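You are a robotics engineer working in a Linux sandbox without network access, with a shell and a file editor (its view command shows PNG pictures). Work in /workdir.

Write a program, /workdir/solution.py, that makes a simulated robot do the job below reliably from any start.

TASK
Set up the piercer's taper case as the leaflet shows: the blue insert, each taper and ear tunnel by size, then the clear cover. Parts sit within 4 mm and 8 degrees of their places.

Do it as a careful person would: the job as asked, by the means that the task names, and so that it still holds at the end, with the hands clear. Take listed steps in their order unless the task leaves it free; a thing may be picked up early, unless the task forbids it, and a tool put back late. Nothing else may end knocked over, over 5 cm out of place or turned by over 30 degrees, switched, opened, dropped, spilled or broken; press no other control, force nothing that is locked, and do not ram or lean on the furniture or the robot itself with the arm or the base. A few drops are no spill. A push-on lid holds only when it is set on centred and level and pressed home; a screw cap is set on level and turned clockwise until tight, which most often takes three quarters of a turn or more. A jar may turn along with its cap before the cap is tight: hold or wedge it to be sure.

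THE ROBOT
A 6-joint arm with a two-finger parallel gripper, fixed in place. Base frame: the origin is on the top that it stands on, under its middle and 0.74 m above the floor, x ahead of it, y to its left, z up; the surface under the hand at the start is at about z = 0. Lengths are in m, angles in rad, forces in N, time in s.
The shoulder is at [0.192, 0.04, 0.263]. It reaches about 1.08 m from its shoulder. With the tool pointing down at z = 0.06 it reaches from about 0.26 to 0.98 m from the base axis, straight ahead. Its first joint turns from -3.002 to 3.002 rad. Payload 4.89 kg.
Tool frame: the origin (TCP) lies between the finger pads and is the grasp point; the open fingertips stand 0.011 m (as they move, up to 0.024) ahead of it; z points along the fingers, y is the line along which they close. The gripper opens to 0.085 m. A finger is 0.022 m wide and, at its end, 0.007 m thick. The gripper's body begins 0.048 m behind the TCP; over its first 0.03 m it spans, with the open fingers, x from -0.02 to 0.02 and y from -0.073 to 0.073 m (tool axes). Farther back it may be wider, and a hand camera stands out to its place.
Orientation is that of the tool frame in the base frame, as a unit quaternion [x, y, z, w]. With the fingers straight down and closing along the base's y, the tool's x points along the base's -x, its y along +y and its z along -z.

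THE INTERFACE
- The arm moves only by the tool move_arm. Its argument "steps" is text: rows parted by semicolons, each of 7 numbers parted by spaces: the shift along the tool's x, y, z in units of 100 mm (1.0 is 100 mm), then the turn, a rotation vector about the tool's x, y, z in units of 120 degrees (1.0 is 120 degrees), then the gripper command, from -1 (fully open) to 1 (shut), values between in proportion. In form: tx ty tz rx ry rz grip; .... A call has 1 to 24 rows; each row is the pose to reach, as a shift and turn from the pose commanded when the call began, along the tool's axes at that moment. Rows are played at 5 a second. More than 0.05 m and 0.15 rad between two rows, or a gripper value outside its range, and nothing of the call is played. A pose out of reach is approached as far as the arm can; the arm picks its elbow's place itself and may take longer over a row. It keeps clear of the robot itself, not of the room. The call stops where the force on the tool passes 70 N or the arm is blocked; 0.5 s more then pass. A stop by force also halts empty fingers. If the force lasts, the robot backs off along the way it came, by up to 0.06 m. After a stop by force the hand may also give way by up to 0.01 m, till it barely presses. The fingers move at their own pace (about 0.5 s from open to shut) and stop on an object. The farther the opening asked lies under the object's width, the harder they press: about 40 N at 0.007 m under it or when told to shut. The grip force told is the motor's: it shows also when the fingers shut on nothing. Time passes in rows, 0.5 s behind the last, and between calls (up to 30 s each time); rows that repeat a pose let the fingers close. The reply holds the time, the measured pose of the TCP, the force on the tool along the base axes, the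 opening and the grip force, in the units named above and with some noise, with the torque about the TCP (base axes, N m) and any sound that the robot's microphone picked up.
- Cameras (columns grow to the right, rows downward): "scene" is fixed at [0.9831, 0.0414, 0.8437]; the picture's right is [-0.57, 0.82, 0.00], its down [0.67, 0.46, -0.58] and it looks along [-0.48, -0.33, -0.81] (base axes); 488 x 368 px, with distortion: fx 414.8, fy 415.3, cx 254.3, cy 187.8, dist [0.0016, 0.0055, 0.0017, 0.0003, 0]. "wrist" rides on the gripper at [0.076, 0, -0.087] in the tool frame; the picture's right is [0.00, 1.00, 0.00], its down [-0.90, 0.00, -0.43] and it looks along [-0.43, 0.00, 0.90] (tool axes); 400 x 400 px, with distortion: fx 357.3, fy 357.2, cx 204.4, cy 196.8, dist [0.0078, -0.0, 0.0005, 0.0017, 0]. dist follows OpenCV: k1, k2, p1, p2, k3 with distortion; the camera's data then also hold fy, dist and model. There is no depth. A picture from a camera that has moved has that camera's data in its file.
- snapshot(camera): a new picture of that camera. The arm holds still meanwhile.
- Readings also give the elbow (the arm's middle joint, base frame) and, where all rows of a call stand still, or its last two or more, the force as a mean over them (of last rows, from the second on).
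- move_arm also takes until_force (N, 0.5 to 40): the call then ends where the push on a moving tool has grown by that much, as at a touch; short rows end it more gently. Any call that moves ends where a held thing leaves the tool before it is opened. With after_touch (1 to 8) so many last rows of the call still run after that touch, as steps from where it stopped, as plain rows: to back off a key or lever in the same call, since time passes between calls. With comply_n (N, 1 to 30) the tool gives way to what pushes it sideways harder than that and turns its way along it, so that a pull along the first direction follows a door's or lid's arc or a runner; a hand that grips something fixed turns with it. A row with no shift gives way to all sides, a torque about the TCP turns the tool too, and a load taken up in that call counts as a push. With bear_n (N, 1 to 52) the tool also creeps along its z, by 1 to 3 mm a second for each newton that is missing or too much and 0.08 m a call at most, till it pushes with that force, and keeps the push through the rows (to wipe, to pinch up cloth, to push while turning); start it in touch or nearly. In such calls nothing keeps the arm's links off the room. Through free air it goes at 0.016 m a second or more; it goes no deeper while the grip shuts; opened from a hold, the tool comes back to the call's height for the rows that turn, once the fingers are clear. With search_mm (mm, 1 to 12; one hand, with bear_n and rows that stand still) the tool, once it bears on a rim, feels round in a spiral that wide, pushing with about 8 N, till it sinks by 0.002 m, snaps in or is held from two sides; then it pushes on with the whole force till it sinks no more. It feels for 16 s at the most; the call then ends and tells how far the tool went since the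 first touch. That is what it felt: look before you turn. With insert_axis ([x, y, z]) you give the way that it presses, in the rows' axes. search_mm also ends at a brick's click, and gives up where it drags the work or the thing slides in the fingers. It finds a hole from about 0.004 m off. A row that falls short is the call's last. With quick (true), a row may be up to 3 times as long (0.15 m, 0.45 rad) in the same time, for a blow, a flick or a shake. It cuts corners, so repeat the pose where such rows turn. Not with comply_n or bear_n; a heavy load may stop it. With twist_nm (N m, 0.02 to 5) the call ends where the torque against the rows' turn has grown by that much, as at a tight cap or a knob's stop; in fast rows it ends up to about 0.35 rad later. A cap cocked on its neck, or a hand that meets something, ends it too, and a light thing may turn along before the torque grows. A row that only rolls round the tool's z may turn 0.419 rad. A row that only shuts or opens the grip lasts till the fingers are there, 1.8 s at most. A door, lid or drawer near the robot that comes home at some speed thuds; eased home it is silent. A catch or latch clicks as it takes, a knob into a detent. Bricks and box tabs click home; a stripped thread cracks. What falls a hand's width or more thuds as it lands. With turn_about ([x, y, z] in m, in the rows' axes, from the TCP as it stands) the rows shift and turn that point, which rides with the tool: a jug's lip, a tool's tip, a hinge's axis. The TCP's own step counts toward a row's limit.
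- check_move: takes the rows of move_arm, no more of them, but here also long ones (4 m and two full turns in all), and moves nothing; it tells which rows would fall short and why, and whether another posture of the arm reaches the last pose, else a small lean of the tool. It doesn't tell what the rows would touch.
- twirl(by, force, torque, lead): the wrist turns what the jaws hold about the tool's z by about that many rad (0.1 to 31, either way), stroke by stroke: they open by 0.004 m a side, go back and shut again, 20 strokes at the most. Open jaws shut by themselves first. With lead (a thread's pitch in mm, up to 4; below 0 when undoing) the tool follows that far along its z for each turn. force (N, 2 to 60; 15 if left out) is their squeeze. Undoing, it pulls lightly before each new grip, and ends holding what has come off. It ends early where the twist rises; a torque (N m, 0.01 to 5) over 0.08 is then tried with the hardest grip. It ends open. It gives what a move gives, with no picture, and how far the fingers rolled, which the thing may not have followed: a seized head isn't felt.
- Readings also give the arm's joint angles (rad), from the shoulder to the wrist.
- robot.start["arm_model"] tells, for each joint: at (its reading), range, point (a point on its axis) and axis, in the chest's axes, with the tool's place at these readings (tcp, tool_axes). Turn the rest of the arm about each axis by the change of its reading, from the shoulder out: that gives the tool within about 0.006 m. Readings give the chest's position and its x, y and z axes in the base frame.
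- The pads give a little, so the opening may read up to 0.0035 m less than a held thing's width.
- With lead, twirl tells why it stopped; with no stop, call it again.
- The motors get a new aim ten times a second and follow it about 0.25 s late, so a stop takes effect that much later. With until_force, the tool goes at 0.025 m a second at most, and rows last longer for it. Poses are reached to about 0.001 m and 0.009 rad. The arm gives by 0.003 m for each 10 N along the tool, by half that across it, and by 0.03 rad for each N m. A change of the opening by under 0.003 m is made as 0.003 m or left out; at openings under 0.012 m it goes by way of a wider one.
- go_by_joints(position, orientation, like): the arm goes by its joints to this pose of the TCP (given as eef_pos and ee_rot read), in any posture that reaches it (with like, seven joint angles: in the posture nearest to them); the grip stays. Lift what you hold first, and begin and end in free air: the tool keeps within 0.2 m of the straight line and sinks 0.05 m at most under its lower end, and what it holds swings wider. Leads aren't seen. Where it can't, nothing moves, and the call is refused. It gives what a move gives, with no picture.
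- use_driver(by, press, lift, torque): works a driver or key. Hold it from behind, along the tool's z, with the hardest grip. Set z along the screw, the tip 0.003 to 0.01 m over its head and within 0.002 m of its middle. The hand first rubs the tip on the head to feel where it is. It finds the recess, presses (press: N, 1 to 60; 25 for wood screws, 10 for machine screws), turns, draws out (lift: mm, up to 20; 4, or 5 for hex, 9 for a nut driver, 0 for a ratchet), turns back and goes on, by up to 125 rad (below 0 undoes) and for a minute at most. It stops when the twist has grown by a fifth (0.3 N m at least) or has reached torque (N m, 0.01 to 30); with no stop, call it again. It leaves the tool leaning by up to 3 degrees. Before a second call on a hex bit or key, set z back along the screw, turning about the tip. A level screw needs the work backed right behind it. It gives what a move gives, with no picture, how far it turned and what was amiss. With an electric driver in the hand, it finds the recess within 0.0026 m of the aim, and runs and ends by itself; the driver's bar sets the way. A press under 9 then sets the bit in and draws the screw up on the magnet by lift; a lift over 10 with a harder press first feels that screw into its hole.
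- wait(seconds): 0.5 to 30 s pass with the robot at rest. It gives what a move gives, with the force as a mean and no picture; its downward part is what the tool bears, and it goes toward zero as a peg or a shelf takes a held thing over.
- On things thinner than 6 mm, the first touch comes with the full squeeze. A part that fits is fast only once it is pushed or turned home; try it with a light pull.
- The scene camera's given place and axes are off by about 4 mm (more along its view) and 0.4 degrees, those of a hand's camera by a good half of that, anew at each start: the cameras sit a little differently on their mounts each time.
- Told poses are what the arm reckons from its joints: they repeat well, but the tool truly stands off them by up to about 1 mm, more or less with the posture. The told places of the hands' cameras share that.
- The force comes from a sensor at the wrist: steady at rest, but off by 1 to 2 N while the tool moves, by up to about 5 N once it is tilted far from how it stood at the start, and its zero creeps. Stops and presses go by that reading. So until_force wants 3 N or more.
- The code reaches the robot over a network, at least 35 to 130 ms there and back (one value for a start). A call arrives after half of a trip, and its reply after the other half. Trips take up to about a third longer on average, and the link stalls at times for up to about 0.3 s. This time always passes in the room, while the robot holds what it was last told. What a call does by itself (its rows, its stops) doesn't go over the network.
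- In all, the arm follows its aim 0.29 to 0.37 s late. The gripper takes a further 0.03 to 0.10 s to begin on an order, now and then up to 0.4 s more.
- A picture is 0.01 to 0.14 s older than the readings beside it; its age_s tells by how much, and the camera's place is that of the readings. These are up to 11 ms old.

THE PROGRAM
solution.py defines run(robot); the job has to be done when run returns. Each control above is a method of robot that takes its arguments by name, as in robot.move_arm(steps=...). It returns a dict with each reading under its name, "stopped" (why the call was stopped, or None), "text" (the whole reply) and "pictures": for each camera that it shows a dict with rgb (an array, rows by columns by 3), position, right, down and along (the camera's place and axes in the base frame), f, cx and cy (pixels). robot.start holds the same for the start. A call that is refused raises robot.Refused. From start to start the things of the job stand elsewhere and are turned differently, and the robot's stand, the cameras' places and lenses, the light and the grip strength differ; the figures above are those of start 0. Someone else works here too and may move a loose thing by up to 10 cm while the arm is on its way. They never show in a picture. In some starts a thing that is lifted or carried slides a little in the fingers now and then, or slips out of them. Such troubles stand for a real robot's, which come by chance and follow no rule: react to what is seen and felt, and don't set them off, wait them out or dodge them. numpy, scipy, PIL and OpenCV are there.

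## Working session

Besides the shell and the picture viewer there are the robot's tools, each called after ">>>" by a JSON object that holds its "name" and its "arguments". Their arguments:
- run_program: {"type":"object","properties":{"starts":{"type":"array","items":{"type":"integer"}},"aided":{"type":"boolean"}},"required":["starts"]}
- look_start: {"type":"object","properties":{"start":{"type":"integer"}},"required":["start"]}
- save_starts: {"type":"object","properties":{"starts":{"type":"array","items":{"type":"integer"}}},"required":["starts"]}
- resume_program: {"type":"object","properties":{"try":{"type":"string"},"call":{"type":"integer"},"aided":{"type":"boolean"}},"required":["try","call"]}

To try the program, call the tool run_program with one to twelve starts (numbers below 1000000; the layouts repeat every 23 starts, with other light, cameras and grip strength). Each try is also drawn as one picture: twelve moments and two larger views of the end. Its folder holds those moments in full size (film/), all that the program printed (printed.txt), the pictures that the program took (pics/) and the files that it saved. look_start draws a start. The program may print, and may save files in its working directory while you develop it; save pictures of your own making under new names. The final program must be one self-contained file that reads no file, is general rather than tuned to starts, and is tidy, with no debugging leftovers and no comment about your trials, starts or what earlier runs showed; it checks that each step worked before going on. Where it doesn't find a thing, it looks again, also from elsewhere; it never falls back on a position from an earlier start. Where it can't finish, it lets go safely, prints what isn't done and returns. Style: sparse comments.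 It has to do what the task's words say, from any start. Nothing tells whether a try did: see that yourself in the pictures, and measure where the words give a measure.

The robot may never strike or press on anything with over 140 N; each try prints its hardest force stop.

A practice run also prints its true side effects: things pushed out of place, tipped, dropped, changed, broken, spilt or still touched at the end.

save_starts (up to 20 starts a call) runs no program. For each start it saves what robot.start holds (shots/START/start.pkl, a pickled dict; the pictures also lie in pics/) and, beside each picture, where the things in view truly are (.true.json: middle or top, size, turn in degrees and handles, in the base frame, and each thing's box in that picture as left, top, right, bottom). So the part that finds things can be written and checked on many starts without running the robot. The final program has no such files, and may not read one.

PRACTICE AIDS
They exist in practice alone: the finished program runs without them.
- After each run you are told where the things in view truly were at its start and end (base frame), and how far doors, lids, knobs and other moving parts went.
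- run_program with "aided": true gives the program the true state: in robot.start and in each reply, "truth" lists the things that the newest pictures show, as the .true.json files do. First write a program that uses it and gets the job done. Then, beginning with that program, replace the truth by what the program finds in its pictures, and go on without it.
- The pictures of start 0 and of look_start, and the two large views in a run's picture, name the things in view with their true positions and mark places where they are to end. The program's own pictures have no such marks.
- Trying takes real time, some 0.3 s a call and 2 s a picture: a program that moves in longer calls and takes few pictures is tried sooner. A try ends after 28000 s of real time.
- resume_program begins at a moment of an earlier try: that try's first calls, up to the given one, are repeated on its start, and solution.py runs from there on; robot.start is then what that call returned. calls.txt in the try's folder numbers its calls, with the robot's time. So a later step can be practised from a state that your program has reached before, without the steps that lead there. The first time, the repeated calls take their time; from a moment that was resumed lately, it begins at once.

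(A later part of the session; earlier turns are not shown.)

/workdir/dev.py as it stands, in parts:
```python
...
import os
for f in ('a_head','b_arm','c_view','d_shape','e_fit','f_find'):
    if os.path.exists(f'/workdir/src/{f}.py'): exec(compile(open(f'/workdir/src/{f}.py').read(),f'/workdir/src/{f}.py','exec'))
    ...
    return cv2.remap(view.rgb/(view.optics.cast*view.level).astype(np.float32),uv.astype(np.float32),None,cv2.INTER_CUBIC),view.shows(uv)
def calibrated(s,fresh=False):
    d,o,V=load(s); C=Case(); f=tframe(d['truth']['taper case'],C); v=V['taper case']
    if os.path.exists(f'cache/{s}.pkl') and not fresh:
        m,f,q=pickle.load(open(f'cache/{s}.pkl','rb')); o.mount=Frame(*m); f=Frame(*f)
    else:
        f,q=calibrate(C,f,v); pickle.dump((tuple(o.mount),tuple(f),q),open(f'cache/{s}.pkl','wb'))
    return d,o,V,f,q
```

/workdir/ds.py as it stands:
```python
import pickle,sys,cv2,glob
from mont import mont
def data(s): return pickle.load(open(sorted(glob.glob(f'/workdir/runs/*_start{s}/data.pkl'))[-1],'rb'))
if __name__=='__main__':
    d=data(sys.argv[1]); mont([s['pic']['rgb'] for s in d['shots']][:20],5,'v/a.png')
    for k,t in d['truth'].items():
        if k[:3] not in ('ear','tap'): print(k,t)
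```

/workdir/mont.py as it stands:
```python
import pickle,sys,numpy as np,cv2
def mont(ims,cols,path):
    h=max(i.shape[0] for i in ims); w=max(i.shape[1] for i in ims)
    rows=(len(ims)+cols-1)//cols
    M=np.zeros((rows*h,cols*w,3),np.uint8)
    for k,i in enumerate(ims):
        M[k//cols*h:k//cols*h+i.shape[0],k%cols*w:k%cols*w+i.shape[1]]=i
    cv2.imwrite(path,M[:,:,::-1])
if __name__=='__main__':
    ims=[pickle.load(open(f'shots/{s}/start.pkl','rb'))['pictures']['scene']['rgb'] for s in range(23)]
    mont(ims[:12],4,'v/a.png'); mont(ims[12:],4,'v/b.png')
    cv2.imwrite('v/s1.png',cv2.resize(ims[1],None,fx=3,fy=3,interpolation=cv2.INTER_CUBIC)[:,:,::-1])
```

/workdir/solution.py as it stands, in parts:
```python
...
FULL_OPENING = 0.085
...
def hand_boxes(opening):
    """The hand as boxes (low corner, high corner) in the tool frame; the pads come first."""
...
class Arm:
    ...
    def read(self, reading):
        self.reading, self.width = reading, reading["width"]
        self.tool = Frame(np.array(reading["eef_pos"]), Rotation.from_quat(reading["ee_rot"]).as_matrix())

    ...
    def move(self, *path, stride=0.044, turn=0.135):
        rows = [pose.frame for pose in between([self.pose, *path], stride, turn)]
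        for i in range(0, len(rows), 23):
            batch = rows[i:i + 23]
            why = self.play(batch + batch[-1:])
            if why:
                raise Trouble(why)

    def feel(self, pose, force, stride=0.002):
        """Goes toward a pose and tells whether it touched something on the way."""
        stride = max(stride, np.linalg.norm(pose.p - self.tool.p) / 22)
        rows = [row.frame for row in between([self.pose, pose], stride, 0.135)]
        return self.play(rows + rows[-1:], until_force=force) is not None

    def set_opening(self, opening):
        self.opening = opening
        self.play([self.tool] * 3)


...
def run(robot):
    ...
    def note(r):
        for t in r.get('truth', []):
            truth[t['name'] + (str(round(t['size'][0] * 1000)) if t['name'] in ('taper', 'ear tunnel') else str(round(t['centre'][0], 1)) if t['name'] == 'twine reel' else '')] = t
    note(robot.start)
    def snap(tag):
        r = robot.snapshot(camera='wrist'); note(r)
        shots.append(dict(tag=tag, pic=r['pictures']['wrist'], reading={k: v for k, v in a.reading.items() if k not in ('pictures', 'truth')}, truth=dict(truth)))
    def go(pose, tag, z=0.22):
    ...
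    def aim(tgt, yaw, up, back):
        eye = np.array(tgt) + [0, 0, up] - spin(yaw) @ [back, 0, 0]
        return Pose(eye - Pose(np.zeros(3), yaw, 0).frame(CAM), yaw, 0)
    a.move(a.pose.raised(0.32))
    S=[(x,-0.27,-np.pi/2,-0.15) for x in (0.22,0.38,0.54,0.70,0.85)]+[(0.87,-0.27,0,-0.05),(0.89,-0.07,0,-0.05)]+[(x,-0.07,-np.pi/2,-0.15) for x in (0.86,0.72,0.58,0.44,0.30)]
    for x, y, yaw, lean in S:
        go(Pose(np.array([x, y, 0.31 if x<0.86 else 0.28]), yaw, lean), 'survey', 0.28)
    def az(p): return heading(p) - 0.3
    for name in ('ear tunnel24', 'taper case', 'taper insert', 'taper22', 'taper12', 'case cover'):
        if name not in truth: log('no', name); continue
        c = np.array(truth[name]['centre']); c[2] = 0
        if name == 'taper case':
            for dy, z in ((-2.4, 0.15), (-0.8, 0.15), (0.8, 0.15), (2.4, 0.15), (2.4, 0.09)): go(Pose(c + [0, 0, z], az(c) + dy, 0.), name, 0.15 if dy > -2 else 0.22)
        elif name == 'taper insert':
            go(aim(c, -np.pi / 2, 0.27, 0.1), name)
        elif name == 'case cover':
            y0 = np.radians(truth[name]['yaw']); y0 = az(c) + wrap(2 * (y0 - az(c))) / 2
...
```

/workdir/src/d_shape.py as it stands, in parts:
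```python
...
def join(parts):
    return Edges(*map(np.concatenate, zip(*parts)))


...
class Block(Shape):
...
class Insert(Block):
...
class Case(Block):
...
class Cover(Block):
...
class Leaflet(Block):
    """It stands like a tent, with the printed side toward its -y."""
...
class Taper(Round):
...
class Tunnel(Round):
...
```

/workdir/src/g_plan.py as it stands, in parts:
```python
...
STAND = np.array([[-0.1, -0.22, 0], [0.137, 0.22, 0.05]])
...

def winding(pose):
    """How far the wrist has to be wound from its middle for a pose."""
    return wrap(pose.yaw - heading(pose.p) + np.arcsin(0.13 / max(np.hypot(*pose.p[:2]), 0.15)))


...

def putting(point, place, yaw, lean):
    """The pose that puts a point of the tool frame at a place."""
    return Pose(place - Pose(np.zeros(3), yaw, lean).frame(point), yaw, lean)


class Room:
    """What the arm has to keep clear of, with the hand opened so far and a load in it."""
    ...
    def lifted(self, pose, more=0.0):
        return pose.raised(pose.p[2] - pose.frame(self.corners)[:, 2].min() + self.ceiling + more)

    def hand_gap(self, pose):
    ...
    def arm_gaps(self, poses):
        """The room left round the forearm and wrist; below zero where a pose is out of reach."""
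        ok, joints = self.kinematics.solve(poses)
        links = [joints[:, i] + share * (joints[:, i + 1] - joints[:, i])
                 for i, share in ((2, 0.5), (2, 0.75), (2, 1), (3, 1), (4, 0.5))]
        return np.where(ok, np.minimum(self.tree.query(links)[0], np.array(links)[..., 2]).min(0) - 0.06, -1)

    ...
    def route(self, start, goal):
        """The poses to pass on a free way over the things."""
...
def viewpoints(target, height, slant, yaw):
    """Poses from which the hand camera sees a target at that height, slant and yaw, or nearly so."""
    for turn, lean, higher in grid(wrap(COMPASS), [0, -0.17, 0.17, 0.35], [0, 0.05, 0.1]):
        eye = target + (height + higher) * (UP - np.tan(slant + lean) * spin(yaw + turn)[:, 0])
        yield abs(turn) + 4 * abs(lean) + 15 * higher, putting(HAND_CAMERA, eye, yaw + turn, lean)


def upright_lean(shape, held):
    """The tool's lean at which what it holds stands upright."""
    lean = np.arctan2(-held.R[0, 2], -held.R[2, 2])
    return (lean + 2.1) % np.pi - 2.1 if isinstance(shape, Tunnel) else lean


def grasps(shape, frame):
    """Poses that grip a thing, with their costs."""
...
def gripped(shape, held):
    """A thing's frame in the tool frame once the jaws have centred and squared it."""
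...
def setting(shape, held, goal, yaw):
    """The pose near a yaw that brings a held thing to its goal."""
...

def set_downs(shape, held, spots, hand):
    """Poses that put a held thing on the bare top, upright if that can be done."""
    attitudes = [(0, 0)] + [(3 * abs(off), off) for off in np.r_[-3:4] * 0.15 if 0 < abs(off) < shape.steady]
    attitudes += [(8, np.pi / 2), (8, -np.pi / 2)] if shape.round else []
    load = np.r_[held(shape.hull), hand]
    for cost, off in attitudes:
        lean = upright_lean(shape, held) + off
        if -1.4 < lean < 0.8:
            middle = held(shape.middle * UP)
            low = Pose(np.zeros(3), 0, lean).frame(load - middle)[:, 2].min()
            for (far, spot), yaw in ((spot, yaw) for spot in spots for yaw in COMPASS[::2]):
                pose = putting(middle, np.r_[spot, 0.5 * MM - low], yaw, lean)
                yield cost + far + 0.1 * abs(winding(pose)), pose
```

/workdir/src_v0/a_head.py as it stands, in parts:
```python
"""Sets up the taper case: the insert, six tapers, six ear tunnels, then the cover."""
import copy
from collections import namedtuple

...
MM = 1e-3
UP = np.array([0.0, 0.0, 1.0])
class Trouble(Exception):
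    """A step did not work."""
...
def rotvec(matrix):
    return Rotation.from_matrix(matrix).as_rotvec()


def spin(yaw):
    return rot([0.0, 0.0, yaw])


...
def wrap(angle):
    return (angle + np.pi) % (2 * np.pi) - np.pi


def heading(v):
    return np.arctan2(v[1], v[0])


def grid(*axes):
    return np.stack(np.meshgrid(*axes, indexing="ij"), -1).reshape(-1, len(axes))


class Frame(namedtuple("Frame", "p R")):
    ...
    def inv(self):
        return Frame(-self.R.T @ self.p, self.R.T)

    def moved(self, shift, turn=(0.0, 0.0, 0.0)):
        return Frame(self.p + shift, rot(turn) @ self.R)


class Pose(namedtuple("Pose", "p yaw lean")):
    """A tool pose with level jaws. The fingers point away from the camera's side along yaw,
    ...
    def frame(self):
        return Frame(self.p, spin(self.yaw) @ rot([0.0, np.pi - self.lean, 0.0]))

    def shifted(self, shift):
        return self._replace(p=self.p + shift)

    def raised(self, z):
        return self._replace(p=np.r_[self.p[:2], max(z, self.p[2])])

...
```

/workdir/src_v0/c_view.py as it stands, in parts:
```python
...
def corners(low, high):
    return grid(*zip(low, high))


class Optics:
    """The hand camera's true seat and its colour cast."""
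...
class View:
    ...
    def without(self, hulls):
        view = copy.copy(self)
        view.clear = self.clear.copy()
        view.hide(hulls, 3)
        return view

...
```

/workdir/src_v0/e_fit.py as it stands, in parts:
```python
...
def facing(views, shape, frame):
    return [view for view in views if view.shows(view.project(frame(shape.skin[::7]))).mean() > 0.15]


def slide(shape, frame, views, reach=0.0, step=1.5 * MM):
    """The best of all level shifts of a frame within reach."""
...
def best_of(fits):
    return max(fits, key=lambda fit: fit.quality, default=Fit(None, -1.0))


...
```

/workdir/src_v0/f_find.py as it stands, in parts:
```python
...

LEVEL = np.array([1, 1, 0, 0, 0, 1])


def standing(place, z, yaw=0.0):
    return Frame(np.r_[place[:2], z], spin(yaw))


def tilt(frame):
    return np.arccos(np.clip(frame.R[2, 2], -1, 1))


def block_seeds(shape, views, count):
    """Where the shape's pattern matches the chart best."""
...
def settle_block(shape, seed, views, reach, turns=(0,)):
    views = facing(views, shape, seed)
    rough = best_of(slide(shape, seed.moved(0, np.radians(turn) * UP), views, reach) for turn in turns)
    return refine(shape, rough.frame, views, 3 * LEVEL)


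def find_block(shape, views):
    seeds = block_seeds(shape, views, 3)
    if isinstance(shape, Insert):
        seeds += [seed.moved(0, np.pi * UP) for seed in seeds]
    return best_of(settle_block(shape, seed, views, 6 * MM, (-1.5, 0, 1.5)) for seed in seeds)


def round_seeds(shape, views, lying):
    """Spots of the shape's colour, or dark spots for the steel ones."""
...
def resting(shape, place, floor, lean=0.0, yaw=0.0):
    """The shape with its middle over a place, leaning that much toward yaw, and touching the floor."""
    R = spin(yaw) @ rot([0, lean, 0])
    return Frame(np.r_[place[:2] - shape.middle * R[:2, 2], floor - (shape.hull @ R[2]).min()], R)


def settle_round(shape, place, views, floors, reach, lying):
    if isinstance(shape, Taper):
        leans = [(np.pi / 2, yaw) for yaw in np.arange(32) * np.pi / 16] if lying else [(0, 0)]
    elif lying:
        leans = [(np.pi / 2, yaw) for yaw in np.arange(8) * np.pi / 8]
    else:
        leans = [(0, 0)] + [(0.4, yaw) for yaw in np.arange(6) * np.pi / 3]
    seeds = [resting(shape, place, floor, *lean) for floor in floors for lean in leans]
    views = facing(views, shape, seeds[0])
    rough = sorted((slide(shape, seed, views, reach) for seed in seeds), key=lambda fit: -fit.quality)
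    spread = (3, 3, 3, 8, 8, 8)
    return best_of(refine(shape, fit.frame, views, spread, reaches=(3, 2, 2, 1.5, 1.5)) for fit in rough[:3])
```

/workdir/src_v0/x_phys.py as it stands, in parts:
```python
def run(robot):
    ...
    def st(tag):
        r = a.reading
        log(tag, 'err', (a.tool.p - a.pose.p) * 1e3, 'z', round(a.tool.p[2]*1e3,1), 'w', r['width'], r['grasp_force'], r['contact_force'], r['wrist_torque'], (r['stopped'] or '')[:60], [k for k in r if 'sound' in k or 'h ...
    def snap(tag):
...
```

```bash
cd /workdir && python3 - <<'EOF'
p='/workdir/src/g_plan.py'; s=open(p).read()
a=s.index('def winding'); b=s.index('def putting')
s=s[:a]+'''def slack_yaw(p):
    """The yaw at which the wrist is not wound."""
    return heading(p) - np.arcsin(0.13 / max(np.hypot(*p[:2]), 0.15))


def winding(pose):
    return wrap(pose.yaw - slack_yaw(pose.p))


def unwound(pose):
    return pose._replace(yaw=slack_yaw(pose.p) + winding(pose))


'''+s[b:]
open(p,'w').write(s)
p='/workdir/src/f_find.py'; s=open(p).read()
a=s.index('def settle_round')
s=s[:a]+'''def settle_round(shape, place, views, floors, reach, lying):
    if isinstance(shape, Taper):
        leans = [(np.pi / 2, yaw) for yaw in np.arange(32) * np.pi / 16] if lying else [(0, 0)]
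    elif lying:
        leans = [(np.pi / 2, yaw) for yaw in np.arange(8) * np.pi / 8]
    else:
        leans = [(0, 0)] + [(0.4, yaw) for yaw in np.arange(6) * np.pi / 3]
    seeds = [resting(shape, place, floor, *lean) for floor in floors for lean in leans]
    views = facing(views, shape, seeds[0])
    rough = sorted((slide(shape, seed, views, reach, max(1.5 * MM, reach / 9)) for seed in seeds),
                   key=lambda fit: -fit.quality)
    return best_of(refine(shape, fit.frame, views, FREE, reaches=(3, 2, 2, 1.5, 1.5))
                   for fit in rough[:3] if fit.quality > 0.1)


'''
s=s.replace('''LEVEL = np.array([1, 1, 0, 0, 0, 1])
''','''LEVEL = np.array([1, 1, 0, 0, 0, 1])
FREE = np.array([3, 3, 2, 8, 8, 8])
''')
s=s.replace('''def find_block(shape, views):
    seeds = block_seeds(shape, views, 3)
    if isinstance(shape, Insert):
        seeds += [seed.moved(0, np.pi * UP) for seed in seeds]
    return best_of(settle_block(shape, seed, views, 6 * MM, (-1.5, 0, 1.5)) for seed in seeds)


''','')
open(p,'w').write(s)
EOF
cat > src/h_job.py <<'EOF'
# ---------------------------------------------------------------- the job

ATTEMPTS = 9
FINGERS = np.r_[corners(*hand_boxes(0.02)[0]), corners(*hand_boxes(0.02)[1])]
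NUDGES = np.array([[0, 0], [1, 0], [-1, 0], [0, 1], [0, -1], [2, 0], [-2, 0], [1, 1], [-1, -1], [1, -1], [-1, 1]])


class Thing:
    """A part belongs at home in the frame of its guide."""

    def __init__(self, name, shape, guide=None, home=None):
        self.name, self.shape, self.guide = name, shape, guide
        self.home = guide and Frame(np.array(home, float), np.eye(3))
        self.frame, self.placed = None, False

    @property
    def goal(self):
        return self.guide.frame @ self.home

    @property
    def hull(self):
        return self.frame(self.shape.hull)

    @property
    def centre(self):
        return self.frame(self.shape.hull.mean(0))

    def covers(self, place, margin):
        return np.all(np.abs(self.frame.inv()(np.r_[place[:2], 0])[:2]) < self.shape.high[:2] + margin)

    def at_home(self, frame):
        own = self.goal.inv() @ frame
        if isinstance(self.shape, Cover) and own.R[0, 0] < 0:
            own = own @ standing([0, 0], 0, np.pi)
        if self.shape.round:
            return np.abs(own.p).max() < 3 * MM and tilt(own) < 0.13
        foot = self.shape.hull[:8:2]
        return np.abs(own(foot) - foot).max() < 3 * MM


class Job:
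    def __init__(self, robot):
        self.robot, self.arm = robot, Arm(robot)
        self.optics = Optics(robot.start["pictures"]["wrist"], self.arm.tool)
        self.leaflet = Thing("leaflet", Leaflet())
        self.board = Thing("board", Block((160, 104, 6), WARM, 1.8))
        self.rack = Thing("rack", Block((172, 116, 6), WARM, 0.6))
        self.case = Thing("case", Case())
        self.insert = Thing("insert", Insert(), self.case, [0, INSERT_ROW, FLOOR])
        self.cover = Thing("cover", Cover(), self.case, [0, 0, FLOOR])
        self.tapers = [Thing(f"{10 + 2 * i} mm taper", Taper(i), self.insert, [x, 0, 0]) for i, x in enumerate(COLUMNS)]
        self.tunnels = [Thing(f"{10 + 2 * i} mm ear tunnel", Tunnel(i), self.case, [x, PEG_ROW, FLOOR])
                        for i, x in enumerate(COLUMNS)]
        self.parts = [self.insert, *self.tapers, *self.tunnels, self.cover]
        self.things = [self.leaflet, self.board, self.rack, self.case, *self.parts]
        self.load = self.held = self.spots = None
        self.whim, self.dice = 0.0, np.random.default_rng(0)

    # ------------------------------------------------------------ getting about

    def known(self, but=None):
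        return [thing for thing in self.things if thing.frame is not None and thing not in (but, self.load)]

    def room(self, opening, but=None, load=False):
        ceiling = 0.29 if self.leaflet.frame is None else 0.128
        return Room(self.arm.kinematics, [thing.frame(thing.shape.skin) for thing in self.known(but)], ceiling,
                    opening, [self.held(self.load.shape.hull)] if load and self.load else [])

    def choose(self, room, options, least, ample):
        """After a failure the costs are shaken, so that the next attempt differs."""
        return room.choose(((cost + self.whim * self.dice.random(), pose) for cost, pose in options), least, ample)

    def lift(self):
        top = self.room(self.arm.width, load=True).lifted(self.arm.pose)
        if top.p[2] > self.arm.tool.p[2] + 5 * MM:
            self.arm.move(top)

    def travel(self, goal, opening=FULL_OPENING):
        """Goes over everything to a pose; an empty hand takes the opening on the way."""
        widest = self.arm.width if self.load else max(opening, self.arm.width)
        if not self.load and opening != self.arm.opening:
            self.lift()
            self.arm.opening = opening
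        self.arm.move(*self.room(widest, load=True).route(self.arm.pose, goal))

    # ------------------------------------------------------------ looking

    def look(self):
        return View(self.robot.snapshot(camera="wrist")["pictures"]["wrist"], self.arm.tool, self.arm.width, self.optics)

    def look_from(self, options):
        """A view from the best of the poses, as a list that is empty where none can be reached."""
        room = self.room(self.arm.width if self.load else FULL_OPENING, load=True)
        options = [(cost, pose) for cost, pose in options if pose.p[2] > room.lifted(pose).p[2] - 0.02]
        try:
            pose = self.choose(room, options, 0.015, 0.03)
        except Trouble:
            return []
        self.travel(pose)
        view = self.look()
        return [view.without([self.arm.tool(self.held(self.load.shape.hull))]) if self.load else view]

    def survey(self, yaw=-np.pi / 2):
        xs = np.linspace(0.2, 0.95, 6)
        places = [(x, -0.36, 0) for x in xs] + [(x, -0.12, 0) for x in xs[:0:-1]]
        return [view for place in places for view in self.look_from(viewpoints(place, 0.41, 0.3, yaw))]

    def inspect(self, thing, frame):
        """Two close views of a place."""
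        target, yaw = frame(thing.shape.hull.mean(0)), self.arm.pose.yaw
        if thing is self.cover:
            yaw += wrap(2 * (heading(frame.R[:, 0]) - yaw)) / 2
        elif self.case.covers(target, 0):
            yaw = heading(self.case.frame.R[:, 1])
        return [view for slant in (0.16, 0.6)
                for view in self.look_from(viewpoints(target, thing.shape.viewing_height, slant, yaw))]

    def bare(self, views, thing, more=()):
        """The views without the things that would hide or mimic this one."""
        others = [other for other in self.known(thing) if other.shape.round or other in more
                  or (other, thing) == (self.insert, self.case)]
        return [view.without([other.hull for other in others]) for view in views]

    # ------------------------------------------------------------ finding

    def floors(self, thing, place):
        """The heights on which a thing may rest at a place."""
        if thing.shape.round:
            under = [self.board, self.rack, self.case, self.insert, self.cover]
        else:
            under = [self.case] if thing.guide else []
        under = [other for other in under if other.frame is not None and other.covers(place, 0.012)]
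        floors = [FLOOR if other is self.case else other.frame(other.shape.high)[2] for other in under]
        return floors if any(other.covers(place, -0.015) for other in under) else [0.0, *floors]

    def settle(self, thing, frame, views, reach):
        """The best fit near a frame."""
        shape, place = thing.shape, frame(thing.shape.hull.mean(0))
        floors = self.floors(thing, place)
        if shape.round:
            lying = tilt(frame) > 1
            fit = settle_round(shape, frame(shape.middle * UP), views, floors, reach, lying)
            if fit.frame is not None and tilt(fit.frame) < 0.14:
                floor = min(floors, key=lambda z: abs(z - fit.frame.p[2]))
                plumb = refine(shape, standing(fit.frame(shape.middle * UP), floor), views, 2 * LEVEL)
                fit = plumb if plumb.quality > fit.quality - 0.08 else fit
            return fit
        return best_of(settle_block(shape, standing(place, floor, heading(frame.R[:, 0]) + flip), views, reach, (-1.5, 0, 1.5))
                       for floor in floors for flip in ((0, np.pi) if thing is self.insert and not thing.placed else (0,)))

    def search(self, thing, views, wary=True):
        """Fits of a thing anywhere in the views, the likeliest first."""
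        shape = thing.shape
        mimics = [self.leaflet] + [self.insert, self.case] * (wary and thing not in (self.case, self.insert))
        mimics += [self.board] * (thing is self.rack) + [self.rack] * (wary and thing is self.tunnels[-1])
        views = [view.without([corners(*STAND)]) for view in self.bare(views, thing, mimics)]
        if not shape.round:
            fits = [self.settle(thing, seed, views, 6 * MM) for seed in block_seeds(shape, views, 3)]
            yield from sorted(fits, key=lambda fit: -fit.quality)
            return
        fits = []
        for lying in (False, True):
            reach = (20 if lying and isinstance(shape, Taper) else 6) * MM
            fits += [settle_round(shape, place, views, self.floors(thing, place), reach, lying)
                     for place in round_seeds(shape, views, lying)]
            fits.sort(key=lambda fit: -fit.quality)
            while fits and fits[0].quality > (0.2 if lying else shape.plain):
                yield fits.pop(0)

    def guesses(self, thing, seen):
        """Where a thing may be: where it was, then close by, then anywhere."""
        if thing.frame is not None:
            centre = thing.centre * [1, 1, 0]
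            yield thing.frame
            seen = seen + [view for yaw in (0, 2.1, 4.2) for view in
                           self.look_from(viewpoints(centre, 0.36, 0.35, slack_yaw(centre) - 2.1 + yaw))]
        for wary, yaw in ((True, None), (True, -np.pi / 2), (False, 0.0)):
            seen = seen if yaw is None else self.survey(yaw)
            for fit in islice(self.search(thing, seen, wary), 3):
                if fit.quality > 0.6 * thing.shape.plain:
                    yield fit.frame

    def locate(self, thing, seen=()):
        for guess in self.guesses(thing, list(seen)):
            views = self.bare(self.inspect(thing, guess), thing)
            fit = self.settle(thing, guess, views, 9 * MM)
            if fit.quality > thing.shape.plain:
                self.update(thing, fit.frame)
                return views
        raise Trouble(f"the {thing.name} was not found")

    def update(self, thing, frame):
        """Notes a thing's frame; the case and what is in it go together."""
        group = [other for other in self.known() if other.placed or other is self.case]
        if thing in (self.case, self.insert) and thing in group:
            change = frame @ thing.frame.inv()
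            for other in group:
                other.frame = change @ other.frame
        thing.frame = frame

    def take_stock(self):
        for yaw in (-np.pi / 2, 0.0, -np.pi / 4):
            views = self.survey(yaw)
            for thing in (self.leaflet, self.case):
                thing.frame = next(self.search(thing, views)).frame
            if self.calibrate():
                break
        else:
            raise Trouble("the case was not found")
        rounds = sorted(self.tapers + self.tunnels, key=lambda thing: (thing.shape.steel, thing in self.tapers))
        for thing in (self.leaflet, self.insert, self.board, self.rack, self.cover, *rounds):
            fit = next(self.search(thing, views), best_of([]))
            thing.frame = fit.frame if fit.quality > 0.6 * thing.shape.plain else None
        for thing in self.parts:
            if thing.frame is None or thing is self.tapers[-1]:
                self.locate(thing, views)
        outline = cv2.convexHull(np.float32([thing.centre[:2] for thing in self.parts]))
        self.spots = [spot for spot in grid(np.arange(0.3, 0.9, 0.02), np.arange(-0.4, 0.2, 0.02))
                      if cv2.pointPolygonTest(outline, spot, True) > -0.03]

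    def calibrate(self):
        place, views = self.case.frame.p, []
        for turn, z in ((-2.4, 0.15), (-0.8, 0.15), (0.8, 0.15), (2.4, 0.15), (2.4, 0.125)):
            views += self.look_from((abs(off), Pose(place + z * UP, slack_yaw(place) + turn + off, 0))
                                    for off in (0, -0.3, 0.3))
        mount = self.optics.mount
        fit = calibrate(self.case.shape, self.case.frame, views) if len(views) > 2 else best_of([])
        if fit.quality > 0.45:
            self.case.frame = fit.frame
            return True
        self.optics.mount, self.case.frame = mount, None
        return False

    # ------------------------------------------------------------ handling

    def track(self, thing, view, reach, spread):
        """Corrects a thing's frame from one view; tells whether it is still about there."""
        views = self.bare([view], thing)
        turns = (0, -1.5, 1.5) if reach > 5 * MM else (0,)
        rough = best_of(slide(thing.shape, thing.frame.moved(0, np.radians(turn) * UP), views, reach, MM) for turn in turns)
        fit = refine(thing.shape, rough.frame, views, spread, reaches=(3, 2, 1.5, 1.5))
        if fit.quality > 0.7 * thing.shape.plain:
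            self.update(thing, fit.frame)
        return fit.quality > 0.7 * thing.shape.plain

    def pick(self, part):
        shape, opening = part.shape, part.shape.width + 0.011
        options = grasps(shape, part.frame)
        if shape.round:
            options = [(cost + 0.05 * abs(unwound(pose).yaw - self.arm.pose.yaw), pose) for cost, pose in options]
        else:
            options = [(cost + 0.3 * abs(winding(setting(shape, pose.frame.inv() @ part.frame, part.goal, pose.yaw))), pose)
                       for cost, pose in options]
        grasp = self.choose(self.room(opening, but=part), options, -MM, 0.008)
        part.placed, before = False, part.frame
        above = grasp.shifted((part.hull[:, 2].max() - grasp.p[2] + 0.045) * UP)
        self.travel(self.room(opening).lifted(grasp), opening)
        self.arm.move(above)
        if not self.track(part, self.look(), 3 * MM, LEVEL * (1.5, 1.5, 0, 0, 0, 0 if shape.round else 0.5)):
            raise Trouble(f"the {part.name} is no longer where it was")
        grasp = grasp.shifted(part.frame(shape.middle * UP) - before(shape.middle * UP))
        grasp = grasp._replace(yaw=grasp.yaw + (0 if shape.round else rotvec(part.frame.R @ before.R.T)[2]))
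        self.arm.move(grasp._replace(p=np.r_[grasp.p[:2], above.p[2] - 0.015]))
        if self.arm.feel(grasp, 5, 0.004) and self.arm.tool.p[2] > grasp.p[2] + 2 * MM:
            raise Trouble(f"something is in the way at the {part.name}")
        self.arm.set_opening(shape.width - 0.008)
        self.load, self.held = part, gripped(shape, self.arm.tool.inv() @ part.frame)
        if abs(self.arm.width - shape.width) > 2.5 * MM:
            self.release()
            raise Trouble(f"the {part.name} was not gripped")
        self.lift()

    @property
    def gripping(self):
        return self.load is not None and self.arm.width > self.arm.opening + 2 * MM

    def release(self):
        part = self.load
        if self.gripping:
            part.frame = self.arm.tool @ self.held
        self.load = None
        self.arm.set_opening(part.shape.width + 0.006)
        self.lift()

    def check_hold(self, view):
        """Corrects how the load sits in the fingers."""
        if not self.gripping:
            raise Trouble(f"the {self.load.name} slipped out")
        shape, tool = self.load.shape, self.arm.tool
        fit = refine(shape, tool @ self.held, [view], (1, 0.5, 0.2, 0, 1, 0), tool.R, reaches=(3, 2, 1.5, 1.5))
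        self.held = tool.inv() @ fit.frame

    def sight(self, part, reach, spread):
        """Looks at the load and its seat together; tells whether the seat is still about there."""
        view = self.look()
        self.check_hold(view)
        if part is not self.cover:
            view = view.without([self.arm.tool(self.held(part.shape.hull))])
        return self.track(part.guide, view, reach, spread)

    def place(self, part):
        shape = part.shape
        turns = (np.arange(72) * np.pi / 36 if shape.round else [0, np.pi])
        liked = heading(part.goal.R[:, 0]) + (np.pi / 2 if isinstance(shape, Tunnel) else np.pi)
        for _ in range(3):
            poses = [setting(shape, self.held, part.goal, liked + turn) for turn in turns]
            options = [(abs(wrap(pose.yaw - liked)) if shape.round else abs(winding(pose)), pose) for pose in poses]
            yaw = self.choose(self.room(shape.width + 0.006), options, -2 * MM, 0.008).yaw

            def seat(height=0.0):
                return setting(shape, self.held, part.goal, yaw).shifted(height * UP)

            self.travel(self.room(shape.width, load=True).lifted(seat()))
            if self.sight(part, 8 * MM, 2 * LEVEL):
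                break
            self.locate(self.insert if self.insert.placed else self.case)
        else:
            raise Trouble("the case keeps moving")
        for height in (0.035, 0.006):
            self.arm.move(seat(shape.depth + height))
            if not self.sight(part, 2 * MM, LEVEL * (1, 1, 0, 0, 0, 0.3)):
                raise Trouble("the case is no longer where it was")
        for nudge in NUDGES:
            aside = spin(yaw)[:, :2] @ nudge * 0.8 * MM
            self.arm.move(seat(shape.depth + 0.003).shifted(aside))
            self.arm.feel(seat().shifted(aside), 4)
            if self.arm.tool.p[2] - seat().p[2] < shape.depth / 2:
                self.release()
                return
        raise Trouble(f"the {part.name} does not go in")

    def set_down(self):
        """Empties the hand; a load is stood on a free spot."""
        if self.gripping:
            shape = self.load.shape
            self.lift()
            room = self.room(shape.width + 0.012, load=True)
            gaps = room.tree.query(np.c_[self.spots, np.zeros(len(self.spots))])[0]
            costs = 20 * np.maximum(0, shape.hull[:, 0].max() + 0.07 - gaps)
            costs += np.linalg.norm(self.spots - self.arm.tool.p[:2], axis=1) + 3 * np.abs(np.hypot(*np.transpose(self.spots)) - 0.6)
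            spots = [(costs[i], self.spots[i]) for i in np.argsort(costs)[:40:3]]
            pose = self.choose(room, set_downs(shape, self.held, spots, FINGERS), 0.0, 0.02)
            self.travel(room.lifted(pose))
            self.arm.move(pose.shifted(0.02 * UP))
            self.arm.feel(pose, 4)
            part = self.load
            self.release()
            if shape.round and tilt(part.frame) < shape.steady:
                part.frame = standing(part.frame(shape.middle * UP), 0)
        elif self.load:
            self.release()
        self.lift()

    def seated(self, part, views):
        fit = self.settle(part, part.goal, self.bare(views, part), 3 * MM)
        part.placed = fit.quality > 0.8 * part.shape.plain and part.at_home(fit.frame)
        if part.placed:
            part.frame = fit.frame
        return part.placed

    def install(self, part):
        reason = "it does not stay in its place"
        for attempt in range(ATTEMPTS):
            try:
                self.set_down()
                views = self.locate(part)
                if part.at_home(part.frame) and self.seated(part, views):
                    break
                askew = tilt(part.frame) > 0.2
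                self.pick(part)
                if not askew:
                    self.place(part)
                    if self.seated(part, self.inspect(part, part.goal)):
                        break
            except Trouble as trouble:
                reason, self.whim = str(trouble), 0.15 * attempt
        else:
            raise Trouble(reason)
        self.whim = 0.0

    def review(self):
        """Looks the filled case over and gives the parts that are not in their places."""
        views = self.locate(self.insert)
        for x in COLUMNS[[0, 2, 4]] + 0.017:
            views += self.look_from(viewpoints(self.case.frame([x, 0, 0]), 0.24, 0.4, heading(self.case.frame.R[:, 1])))
        return [part for part in self.tapers + self.tunnels if not self.seated(part, views)]

    def work(self):
        self.take_stock()
        wanting = self.parts[:-1]
        for _ in range(3):
            for part in wanting:
                self.install(part)
            wanting = self.review()
            if not wanting:
                self.install(self.cover)
                return
        raise Trouble("parts keep coming out of their places")

    def withdraw(self):
        for _ in range(2):
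            try:
                self.set_down()
                self.arm.move(self.arm.pose.raised(0.2))
                return
            except Trouble:
                self.whim = 0.5


def run(robot):
    job = Job(robot)
    try:
        job.work()
        print("The case is set up.")
    except Trouble as trouble:
        print(f"Stopped, as {trouble}. Not in place:", ", ".join(part.name for part in job.parts if not part.placed))
    finally:
        job.withdraw()
EOF
sed -i 's/^from collections import namedtuple/from collections import namedtuple\nfrom itertools import islice/' src/a_head.py
cat > src/z_dev.py <<'EOF'


# ======== dev logging
import pickle as _pk, time as _time, functools as _ft, traceback as _tb
_LOG = open('log.txt', 'w')
np.set_printoptions(precision=1, suppress=True, linewidth=200)
_S = dict(calls=0, truth={}, job=None, depth=0, shots=[])
def log(*a):
    print(f"[{_S['calls']}]" + ' ' * _S['depth'], *a, file=_LOG, flush=True)
def _key(t):
    n = t['name']; w = round(t['size'][0] * 1000)
    return {'taper': f'{w-2} mm taper', 'ear tunnel': f'{w-4} mm ear tunnel', 'taper case': 'case', 'taper insert': 'insert', 'case cover': 'cover', 'drip board': 'board', 'drying rack': 'rack'}.get(n, n)
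def _note(r):
    for t in r.get('truth', []) or []:
        k = _key(t); old = _S['truth'].get(k)
        if old and k != 'twine reel' and np.linalg.norm(np.subtract(old['centre'], t['centre'])) > 0.0025 and not (_S['job'] and _S['job'].load and _S['job'].load.name == k):
            log('TRUTH', k, 'moved', old['centre'], '->', t['centre'], 'tilt', t['tilt'])
        _S['truth'][k] = t
class _Robot:
    def __init__(s, r): s.r = r; s.start = r.start; s.Refused = r.Refused; _note(r.start)
    def __getattr__(s, n):
        def f(**k):
            _S['calls'] += 1; r = getattr(s.r, n)(**k); _note(r)
            if n == 'snapshot':
                j = _S['job']
                _S['shots'].append(dict(call=_S['calls'], pic=r['pictures'][k['camera']], tool=tuple(j.arm.tool), width=j.arm.width, mount=tuple(j.optics.mount), truth=dict(_S['truth']), stack=[x.name for x in _tb.extract_stack()][-8:-1],
                    load=j.load and j.load.name, held=j.load and tuple(j.held), frames={t.name: tuple(t.frame) for t in j.things if t.frame is not None}))
            elif r.get('stopped') or 'out of reach' in r['text'] or not r['text'].startswith('time'):
                log('STOP', r.get('stopped'), '|', r['text'].split('time:')[0][:200].replace('\n', ' '), 'F', r.get('contact_force'), 'T', r.get('wrist_torque'))
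            if 'sound' in r['text'] or 'heard' in r['text']: log('SOUND', [l for l in r['text'].split('\n') if 'sound' in l or 'heard' in l])
            return r
        return f
def _fr(thing, f):
    if f is None: return 'None'
    sh = thing.shape; top = sh.length if sh.round else sh.hull[:, 2].max(); c = f(top / 2 * UP)
    s = f"({c[0]*1e3:.1f},{c[1]*1e3:.1f},{c[2]*1e3:.1f}) " + (f"tilt {np.degrees(tilt(f)):.0f}" if sh.round else f"yaw {np.degrees(heading(f.R[:,0])):.1f} tilt {np.degrees(tilt(f)):.1f}")
    t = _S['truth'].get(thing.name)
    if t: s += f" err {(c - t['centre'])*1e3} true " + (f"tilt {t['tilt']}" if sh.round else f"yaw {t['yaw']} tilt {t['tilt']}")
    return s
def _po(p): return f"({p.p[0]*1e3:.1f},{p.p[1]*1e3:.1f},{p.p[2]*1e3:.1f}) yaw {np.degrees(p.yaw):.0f} lean {np.degrees(p.lean):.0f}"
def _wrap(cls, name, after=None, enter=False):
    if not hasattr(cls, name): return
    old = getattr(cls, name)
    def new(self, *a, **k):
        if enter: log(name, *[x.name for x in a if isinstance(x, Thing)], f"t={_S['job'].arm.reading['time']} cpu={_time.process_time():.0f}"); _S['depth'] += 1
        try: r = old(self, *a, **k)
        except Trouble as e:
            if not getattr(e, 'told', 0): e.told = 1; log('TROUBLE in', name, ':', e)
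            raise
        finally:
            if enter: _S['depth'] -= 1
        if after: after(self, r, *a, **k)
        return r
    setattr(cls, name, new)
for _n in ('install', 'take_stock', 'review', 'pick', 'place', 'survey'): _wrap(Job, _n, None, True)
_wrap(Job, 'set_down')
_wrap(Job, 'locate', lambda j, r, t, *a: log('located', t.name, _fr(t, t.frame)))
_wrap(Job, 'settle', lambda j, r, t, *a: t.guide and log(' settle', t.name, f'q {r.quality:.2f}', _fr(t, r.frame)))
_wrap(Job, 'calibrate', lambda j, r: log('calibrated', r, j.optics.mount.p * 1e3, _fr(j.case, j.case.frame)))
_wrap(Job, 'release', lambda j, r: log('released'))
_wrap(Job, 'seated', lambda j, r, t, *a: log('seated', t.name, r, 'off', (t.goal.inv() @ t.frame).p * 1e3))
_wrap(Job, 'choose', lambda j, r, room, o, least, ample: least < 0.01 and log('chose', _po(r), f'gap {room.hand_gap(r)*1e3:.1f}'))
_wrap(Arm, 'feel', lambda a, r, pose, *x, **k: log('feel', r, 'off', (a.tool.p - pose.p) * 1e3, 'F', a.reading['contact_force'], 'T', a.reading['wrist_torque']))
_wrap(Arm, 'set_opening', lambda a, r, o: log(f'opening {o*1e3:.1f} -> {a.width*1e3:.1f}', a.reading['grasp_force']))
_refine = refine
def refine(*a, **k):
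    _S['fit'] = _refine(*a, **k); return _S['fit']
def _held(j): return f"{j.held.p*1e3} lean {np.degrees(upright_lean(j.load.shape, j.held)):.1f}"
_wrap(Job, 'track', lambda j, r, t, *a: log('track', t.name, r, f"q {_S['fit'].quality:.2f}", _fr(t, t.frame)))
_wrap(Job, 'check_hold', lambda j, r, *a: log('hold', f"q {_S['fit'].quality:.2f}", _held(j), f'w {j.arm.width*1e3:.1f}', _fr(j.load, j.arm.tool @ j.held)))
_search = Job.search
def _s(self, thing, *a, **k):
    for fit in _search(self, thing, *a, **k):
        log('search', thing.name, f'q {fit.quality:.2f}', _fr(thing, fit.frame), f'cpu={_time.process_time():.0f}'); yield fit
Job.search = _s
_init = Job.__init__
def _i(self, robot): _S['job'] = self; _init(self, robot)
Job.__init__ = _i
_run = run
def run(robot):
    try: _run(_Robot(robot))
    except BaseException:
        log(_tb.format_exc()); raise
    finally:
        log('end', _S['job'].arm.reading['time'], f'cpu={_time.process_time():.0f}'); _pk.dump(_S['shots'], open('shots.pkl', 'wb'))
EOF
cat > build.sh <<'EOF'
#!/bin/sh
cd /workdir
if [ "$1" = final ]; then cat src/[a-h]_*.py > solution.py; else cat src/[a-h]_*.py src/z_dev.py > solution.py; fi
python3 -c "import ast;ast.parse(open('solution.py').read())" && wc -l solution.py
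EOF
chmod +x build.sh; ./build.sh; sed -i "s/'f_find'):/'f_find','g_plan','h_job'):/" dev.py
```

```text
1399 solution.py
```

```bash
cd /workdir && wc -l src/*.py && cat > t3.py <<'EOF'
from dev import *
import types
class R:
    pass
s=int(sys.argv[1]); d,o,V,f,q=calibrated(s); r=R(); r.start=d['start']
j=Job(r); j.optics=o; views=V['survey']; t0=time.time()
def key(t):
    n = t['name']; w = round(t['size'][0] * 1000)
    return {'taper': f'{w-2} mm taper', 'ear tunnel': f'{w-4} mm ear tunnel', 'taper case': 'case', 'taper insert': 'insert', 'case cover': 'cover', 'drip board': 'board', 'drying rack': 'rack'}.get(n, n)
T={key(t):t for t in d['truth'].values()}
rounds = sorted(j.tapers + j.tunnels, key=lambda thing: (thing.shape.steel, thing in j.tapers))
for thing in (j.leaflet,j.case,j.insert,j.board,j.rack,j.cover,*rounds):
    fit=next(j.search(thing,views),best_of([])); thing.frame=fit.frame
    t=T.get(thing.name); sh=thing.shape
    print(thing.name,round(fit.quality,2),t and fit.frame and (fit.frame(sh.hull[:,2].max()/2*UP)-t['centre'])*1e3,round(time.time()-t0,1))
for part in j.parts:
    t0=time.time(); op=part.shape.width+.011; room=j.room(op,but=part)
    try:
        g=j.choose(room,grasps(part.shape,part.frame),-MM,.008); print(part.name,g.p*1e3,np.degrees([g.yaw,g.lean]),round(room.hand_gap(g)*1e3,1),round(time.time()-t0,1),len(room.route(j.arm.pose,room.lifted(g))),round(time.time()-t0,1))
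    except Trouble as e: print(part.name,e)
EOF
python3 t3.py 46
```

```text
   77 src/a_head.py
  123 src/b_arm.py
  123 src/c_view.py
  238 src/d_shape.py
    6 src/dev_log.py
  112 src/e_fit.py
   70 src/f_find.py
  153 src/g_plan.py
  418 src/h_job.py
   46 src/x_collect.py
   54 src/x_phys.py
   85 src/z_dev.py
 1505 total
leaflet 0.7 [-0.6  -2.38 -0.5 ] 2.1
case 0.68 [-1.32  0.77 -0.  ] 4.3
insert 0.93 [-1.06  0.31 -0.5 ] 7.6
board 0.81 [-0.62  0.45 -0.  ] 9.0
rack 0.71 [-0.32  0.95 -6.  ] 10.5
cover 0.66 [-0.24  0.31  0.  ] 11.6
10 mm ear tunnel 0.75 [-1.27 -0.06  1.68] 12.5
12 mm ear tunnel 0.82 [-0.01  0.6   1.08] 13.3
14 mm ear tunnel 0.81 [-1.86 -0.31  0.29] 14.1
16 mm ear tunnel 0.74 [-0.06  0.06  0.89] 14.9
18 mm ear tunnel 0.84 [-1.2   0.44  0.98] 15.5
10 mm taper 0.59 [ 0.12  0.6  -0.19] 15.7
12 mm taper 0.57 [0.06 0.86 0.06] 15.9
14 mm taper 0.5 [ 0.16  0.54 -0.53] 16.1
16 mm taper 0.59 [ 0.13  0.64 -0.63] 16.3
18 mm taper 0.55 [-0.18  0.95  0.13] 16.5
20 mm ear tunnel 0.83 [-0.91  0.3   0.46] 18.2
20 mm taper 0.43 [-392.83 -486.47  -32.03] 29.0
insert [ 552.94 -330.69   29.46] [-186.61    0.  ] 21.6 0.1 3 0.1
10 mm taper [ 826.22 -277.62   47.66] [-135.    0.] 15.6 0.2 3 0.2
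12 mm taper [ 770.03 -335.39   47.5 ] [-180.    0.] 32.8 0.2 3 0.2
14 mm taper [ 882.47 -335.78   47.49] [-135.    0.] 14.6 0.2 3 0.2
16 mm taper [ 882.25 -277.52   46.94] [-135.    0.] 16.7 0.2 3 0.2
18 mm taper [ 825.88 -335.09   48.24] [45.  0.] 16.0 0.2 3 0.2
20 mm taper [ 214.89 -583.69   26.45] [-86.65  25.  ] 14.0 0.1 3 0.1
10 mm ear tunnel [ 314.73 -253.06   33.17] [-60.   0.] 11.5 0.2 3 0.3
12 mm ear tunnel [ 390.99 -221.4    32.55] [-150.    0.] 22.0 0.2 3 0.2
14 mm ear tunnel [260.38 -71.64  28.01] [ 15. -30.] 15.0 0.3 3 0.3
16 mm ear tunnel [ 253.04 -282.82   32.12] [-95.   5.] 8.7 0.3 3 0.3
18 mm ear tunnel [ 396.8  -135.56   26.26] [-195.    0.] 14.1 0.2 3 0.2
20 mm ear tunnel [430.09 -55.7   25.64] [-30.   0.] 15.8 0.2 3 0.2
cover [ 269.76 -366.69  124.96] [-0.58  0.  ] 114.5 0.1 3 0.1
```

>>> {"name": "run_program", "arguments": {"starts": [0], "aided": true}}

```text
start 0: the program ran to its end; ended at 77 s after 35 calls; force stops 0; side effects: none; picture: runs/009_start0/film.png
truly, at the start (base frame, m): taper case middle [0.568, -0.205, 0.007], turned 174.0 degrees; taper insert middle [0.553, -0.331, 0.008], turned 173.0 degrees; taper middle [0.826, -0.278, 0.041], turned 180.0 degrees; ear tunnel middle [0.316, -0.253, 0.014], turned 177.0 degrees; taper middle [0.77, -0.336, 0.042], turned 180.0 degrees; ear tunnel middle [0.391, -0.222, 0.014], turned 112.0 degrees; taper middle [0.882, -0.336, 0.044], turned 180.0 degrees; ear tunnel middle [0.256, -0.073, 0.008], turned -42.0 degrees; taper middle [0.882, -0.278, 0.045], turned 180.0 degrees; ear tunnel middle [0.253, -0.284, 0.011], turned -114.0 degrees; taper middle [0.826, -0.336, 0.047], turned 180.0 degrees; ear tunnel middle [0.398, -0.136, 0.008], turned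 -43.0 degrees; taper middle [0.607, -0.085, 0.042], turned 74.0 degrees; ear tunnel middle [0.431, -0.056, 0.008], turned -114.0 degrees; case cover middle [0.269, -0.367, 0.058], turned 179.0 degrees; twine reel middle [0.19, -0.56, 0.03], turned 130.0 degrees
truly, at the end (base frame, m): taper case middle [0.568, -0.205, 0.007], turned 174.0 degrees; taper insert middle [0.553, -0.331, 0.008], turned 173.0 degrees; taper middle [0.826, -0.278, 0.041], turned 180.0 degrees; ear tunnel middle [0.316, -0.253, 0.014], turned 177.0 degrees; taper middle [0.77, -0.336, 0.042], turned 180.0 degrees; ear tunnel middle [0.391, -0.222, 0.014], turned 112.0 degrees; taper middle [0.882, -0.336, 0.044], turned 180.0 degrees; ear tunnel middle [0.256, -0.073, 0.008], turned -42.0 degrees; taper middle [0.882, -0.278, 0.045], turned 180.0 degrees; ear tunnel middle [0.253, -0.284, 0.011], turned -114.0 degrees; taper middle [0.826, -0.336, 0.047], turned 180.0 degrees; ear tunnel middle [0.398, -0.136, 0.008], turned -43.0 degrees; taper middle [0.607, -0.085, 0.042], turned 74.0 degrees; ear tunnel middle [0.431, -0.056, 0.008], turned -114.0 degrees; case cover middle [0.269, -0.367, 0.058], turned 179.0 degrees; leaflet middle [0.717, -0.506, 0.133], turned -178.0 degrees
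Stopped, as stopped in row 19: the arm was blocked (forearm on something outside); the commanded pose is now the measured one. Not in place: insert, 10 mm taper, 12 mm taper, 14 mm taper, 16 mm taper, 18 mm taper, 20 mm taper, 10 mm ear tunnel, 12 mm ear tunnel, 14 mm ear tunnel, 16 mm ear tunnel, 18 mm ear tunnel, 20 mm ear tunnel, cover
```

```bash
cd /workdir && cat runs/009_start0/log.txt; ls runs/009_start0 runs/009_start0/film; tail -5 runs/009_start0/calls.txt
```

```text
[0] take_stock t=0.0 cpu=0
[0]  survey t=0.0 cpu=0
[23]  search leaflet q 0.61 (715.4,-508.7,132.5) yaw -178.2 tilt 0.0 err [-1.6 -2.7 -0.5] true yaw -178.0 tilt 0 cpu=4
[23]  search case q 0.55 (566.3,-206.8,7.0) yaw 174.2 tilt 0.0 err [-1.7 -1.8 -0. ] true yaw 174.0 tilt 0 cpu=6
[33]  calibrated True [   1.3  -31.8 -110.3] (567.2,-205.1,7.0) yaw 174.4 tilt 0.0 err [-0.8 -0.1 -0. ] true yaw 174.0 tilt 0
[33]  search leaflet q 0.60 (716.4,-506.6,132.5) yaw -178.2 tilt 0.0 err [-0.6 -0.6 -0.5] true yaw -178.0 tilt 0 cpu=11
[33]   settle insert q 0.92 (553.6,-331.0,7.5) yaw 173.4 tilt 0.0 err [ 0.6 -0.  -0.5] true yaw 173.0 tilt 0
[33]   settle insert q 0.66 (587.1,-335.1,7.5) yaw 173.5 tilt 0.0 err [34.1 -4.1 -0.5] true yaw 173.0 tilt 0
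[33]   settle insert q 0.71 (518.4,-327.0,7.5) yaw 173.4 tilt 0.0 err [-34.6   4.   -0.5] true yaw 173.0 tilt 0
[33]  search insert q 0.92 (553.6,-331.0,7.5) yaw 173.4 tilt 0.0 err [ 0.6 -0.  -0.5] true yaw 173.0 tilt 0 cpu=14
[33]  search board q 0.77 (316.8,-226.4,3.0) yaw 177.2 tilt 0.0 err [-0.2 -0.4 -0. ] true yaw 177.0 tilt 0 cpu=15
[33]  search rack q 0.56 (826.0,-306.8,3.0) yaw -0.1 tilt 0.0 err [-0.   0.2 -6. ] true yaw 180.0 tilt 0 cpu=17
[33]   settle cover q 0.63 (269.3,-367.4,58.0) yaw -0.6 tilt 0.0 err [ 0.3 -0.4  0. ] true yaw 179.0 tilt 0
[33]   settle cover q 0.29 (244.9,-366.9,58.0) yaw -0.7 tilt 0.0 err [-24.1   0.1   0. ] true yaw 179.0 tilt 0
[33]   settle cover q 0.31 (291.5,-367.6,58.0) yaw -0.8 tilt 0.0 err [22.5 -0.6  0. ] true yaw 179.0 tilt 0
[33]  search cover q 0.63 (269.3,-367.4,58.0) yaw -0.6 tilt 0.0 err [ 0.3 -0.4  0. ] true yaw 179.0 tilt 0 cpu=18
[33]  search 10 mm ear tunnel q 0.74 (316.2,-253.6,14.9) tilt 7 err [ 0.2 -0.6  0.9] true tilt 0 cpu=19
[33]  search 12 mm ear tunnel q 0.82 (391.4,-221.2,16.1) tilt 6 err [0.4 0.8 2.1] true tilt 0 cpu=19
[33]  search 14 mm ear tunnel q 0.73 (253.8,-73.9,10.4) tilt 22 err [-2.2 -0.9  2.4] true tilt 0 cpu=20
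[33]  search 16 mm ear tunnel q 0.75 (253.0,-284.4,11.5) tilt 20 err [ 0.  -0.4  0.5] true tilt 22 cpu=21
[33]  search 18 mm ear tunnel q 0.73 (397.2,-136.2,7.9) tilt 6 err [-0.8 -0.2 -0.1] true tilt 0 cpu=21
[33]  search 10 mm taper q 0.48 (826.2,-277.7,40.7) tilt 2 err [ 0.2  0.3 -0.3] true tilt 0 cpu=21
[33]  search 12 mm taper q 0.41 (770.5,-335.5,40.8) tilt 2 err [ 0.5  0.5 -1.2] true tilt 0 cpu=21
[33]  search 14 mm taper q 0.42 (881.9,-335.4,43.6) tilt 4 err [-0.1  0.6 -0.4] true tilt 0 cpu=22
[33]  search 16 mm taper q 0.53 (882.1,-277.9,44.4) tilt 1 err [ 0.1  0.1 -0.6] true tilt 0 cpu=22
[33]  search 18 mm taper q 0.49 (825.7,-335.4,47.1) tilt 0 err [-0.3  0.6  0.1] true tilt 0 cpu=22
[33]  search 20 mm ear tunnel q 0.76 (430.3,-56.2,8.7) tilt 6 err [-0.7 -0.2  0.7] true tilt 0 cpu=23
[33]  search 20 mm taper q 0.38 (990.3,-654.0,8.6) tilt 86 err [ 383.3 -569.   -33.4] true tilt 0 cpu=27
[33]  TROUBLE in choose : no room for the hand
[34]  STOP stopped in row 19: the arm was blocked (forearm on something outside); the commanded pose is now the measured one |  F [0.9, -0.3, 0.7] T [0.02, 0.1, 0.02]
[34]  TROUBLE in locate : stopped in row 19: the arm was blocked (forearm on something outside); the commanded pose is now the measured one
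[35] end 77.1 cpu=27
runs/009_start0:
calls.txt
film
film.png
log.txt
pics
printed.txt
shots.pkl
solution.py

runs/009_start0/film:
00_0s.png
01_5s.png
02_12s.png
03_12s.png
04_19s.png
05_25s.png
06_38s.png
07_45s.png
08_51s.png
09_51s.png
10_76s.png
11_77s.png
31 49.4 s snapshot
32 51.0 s move_arm
33 51.1 s snapshot
34 75.9 s move_arm
35 77.1 s move_arm
```

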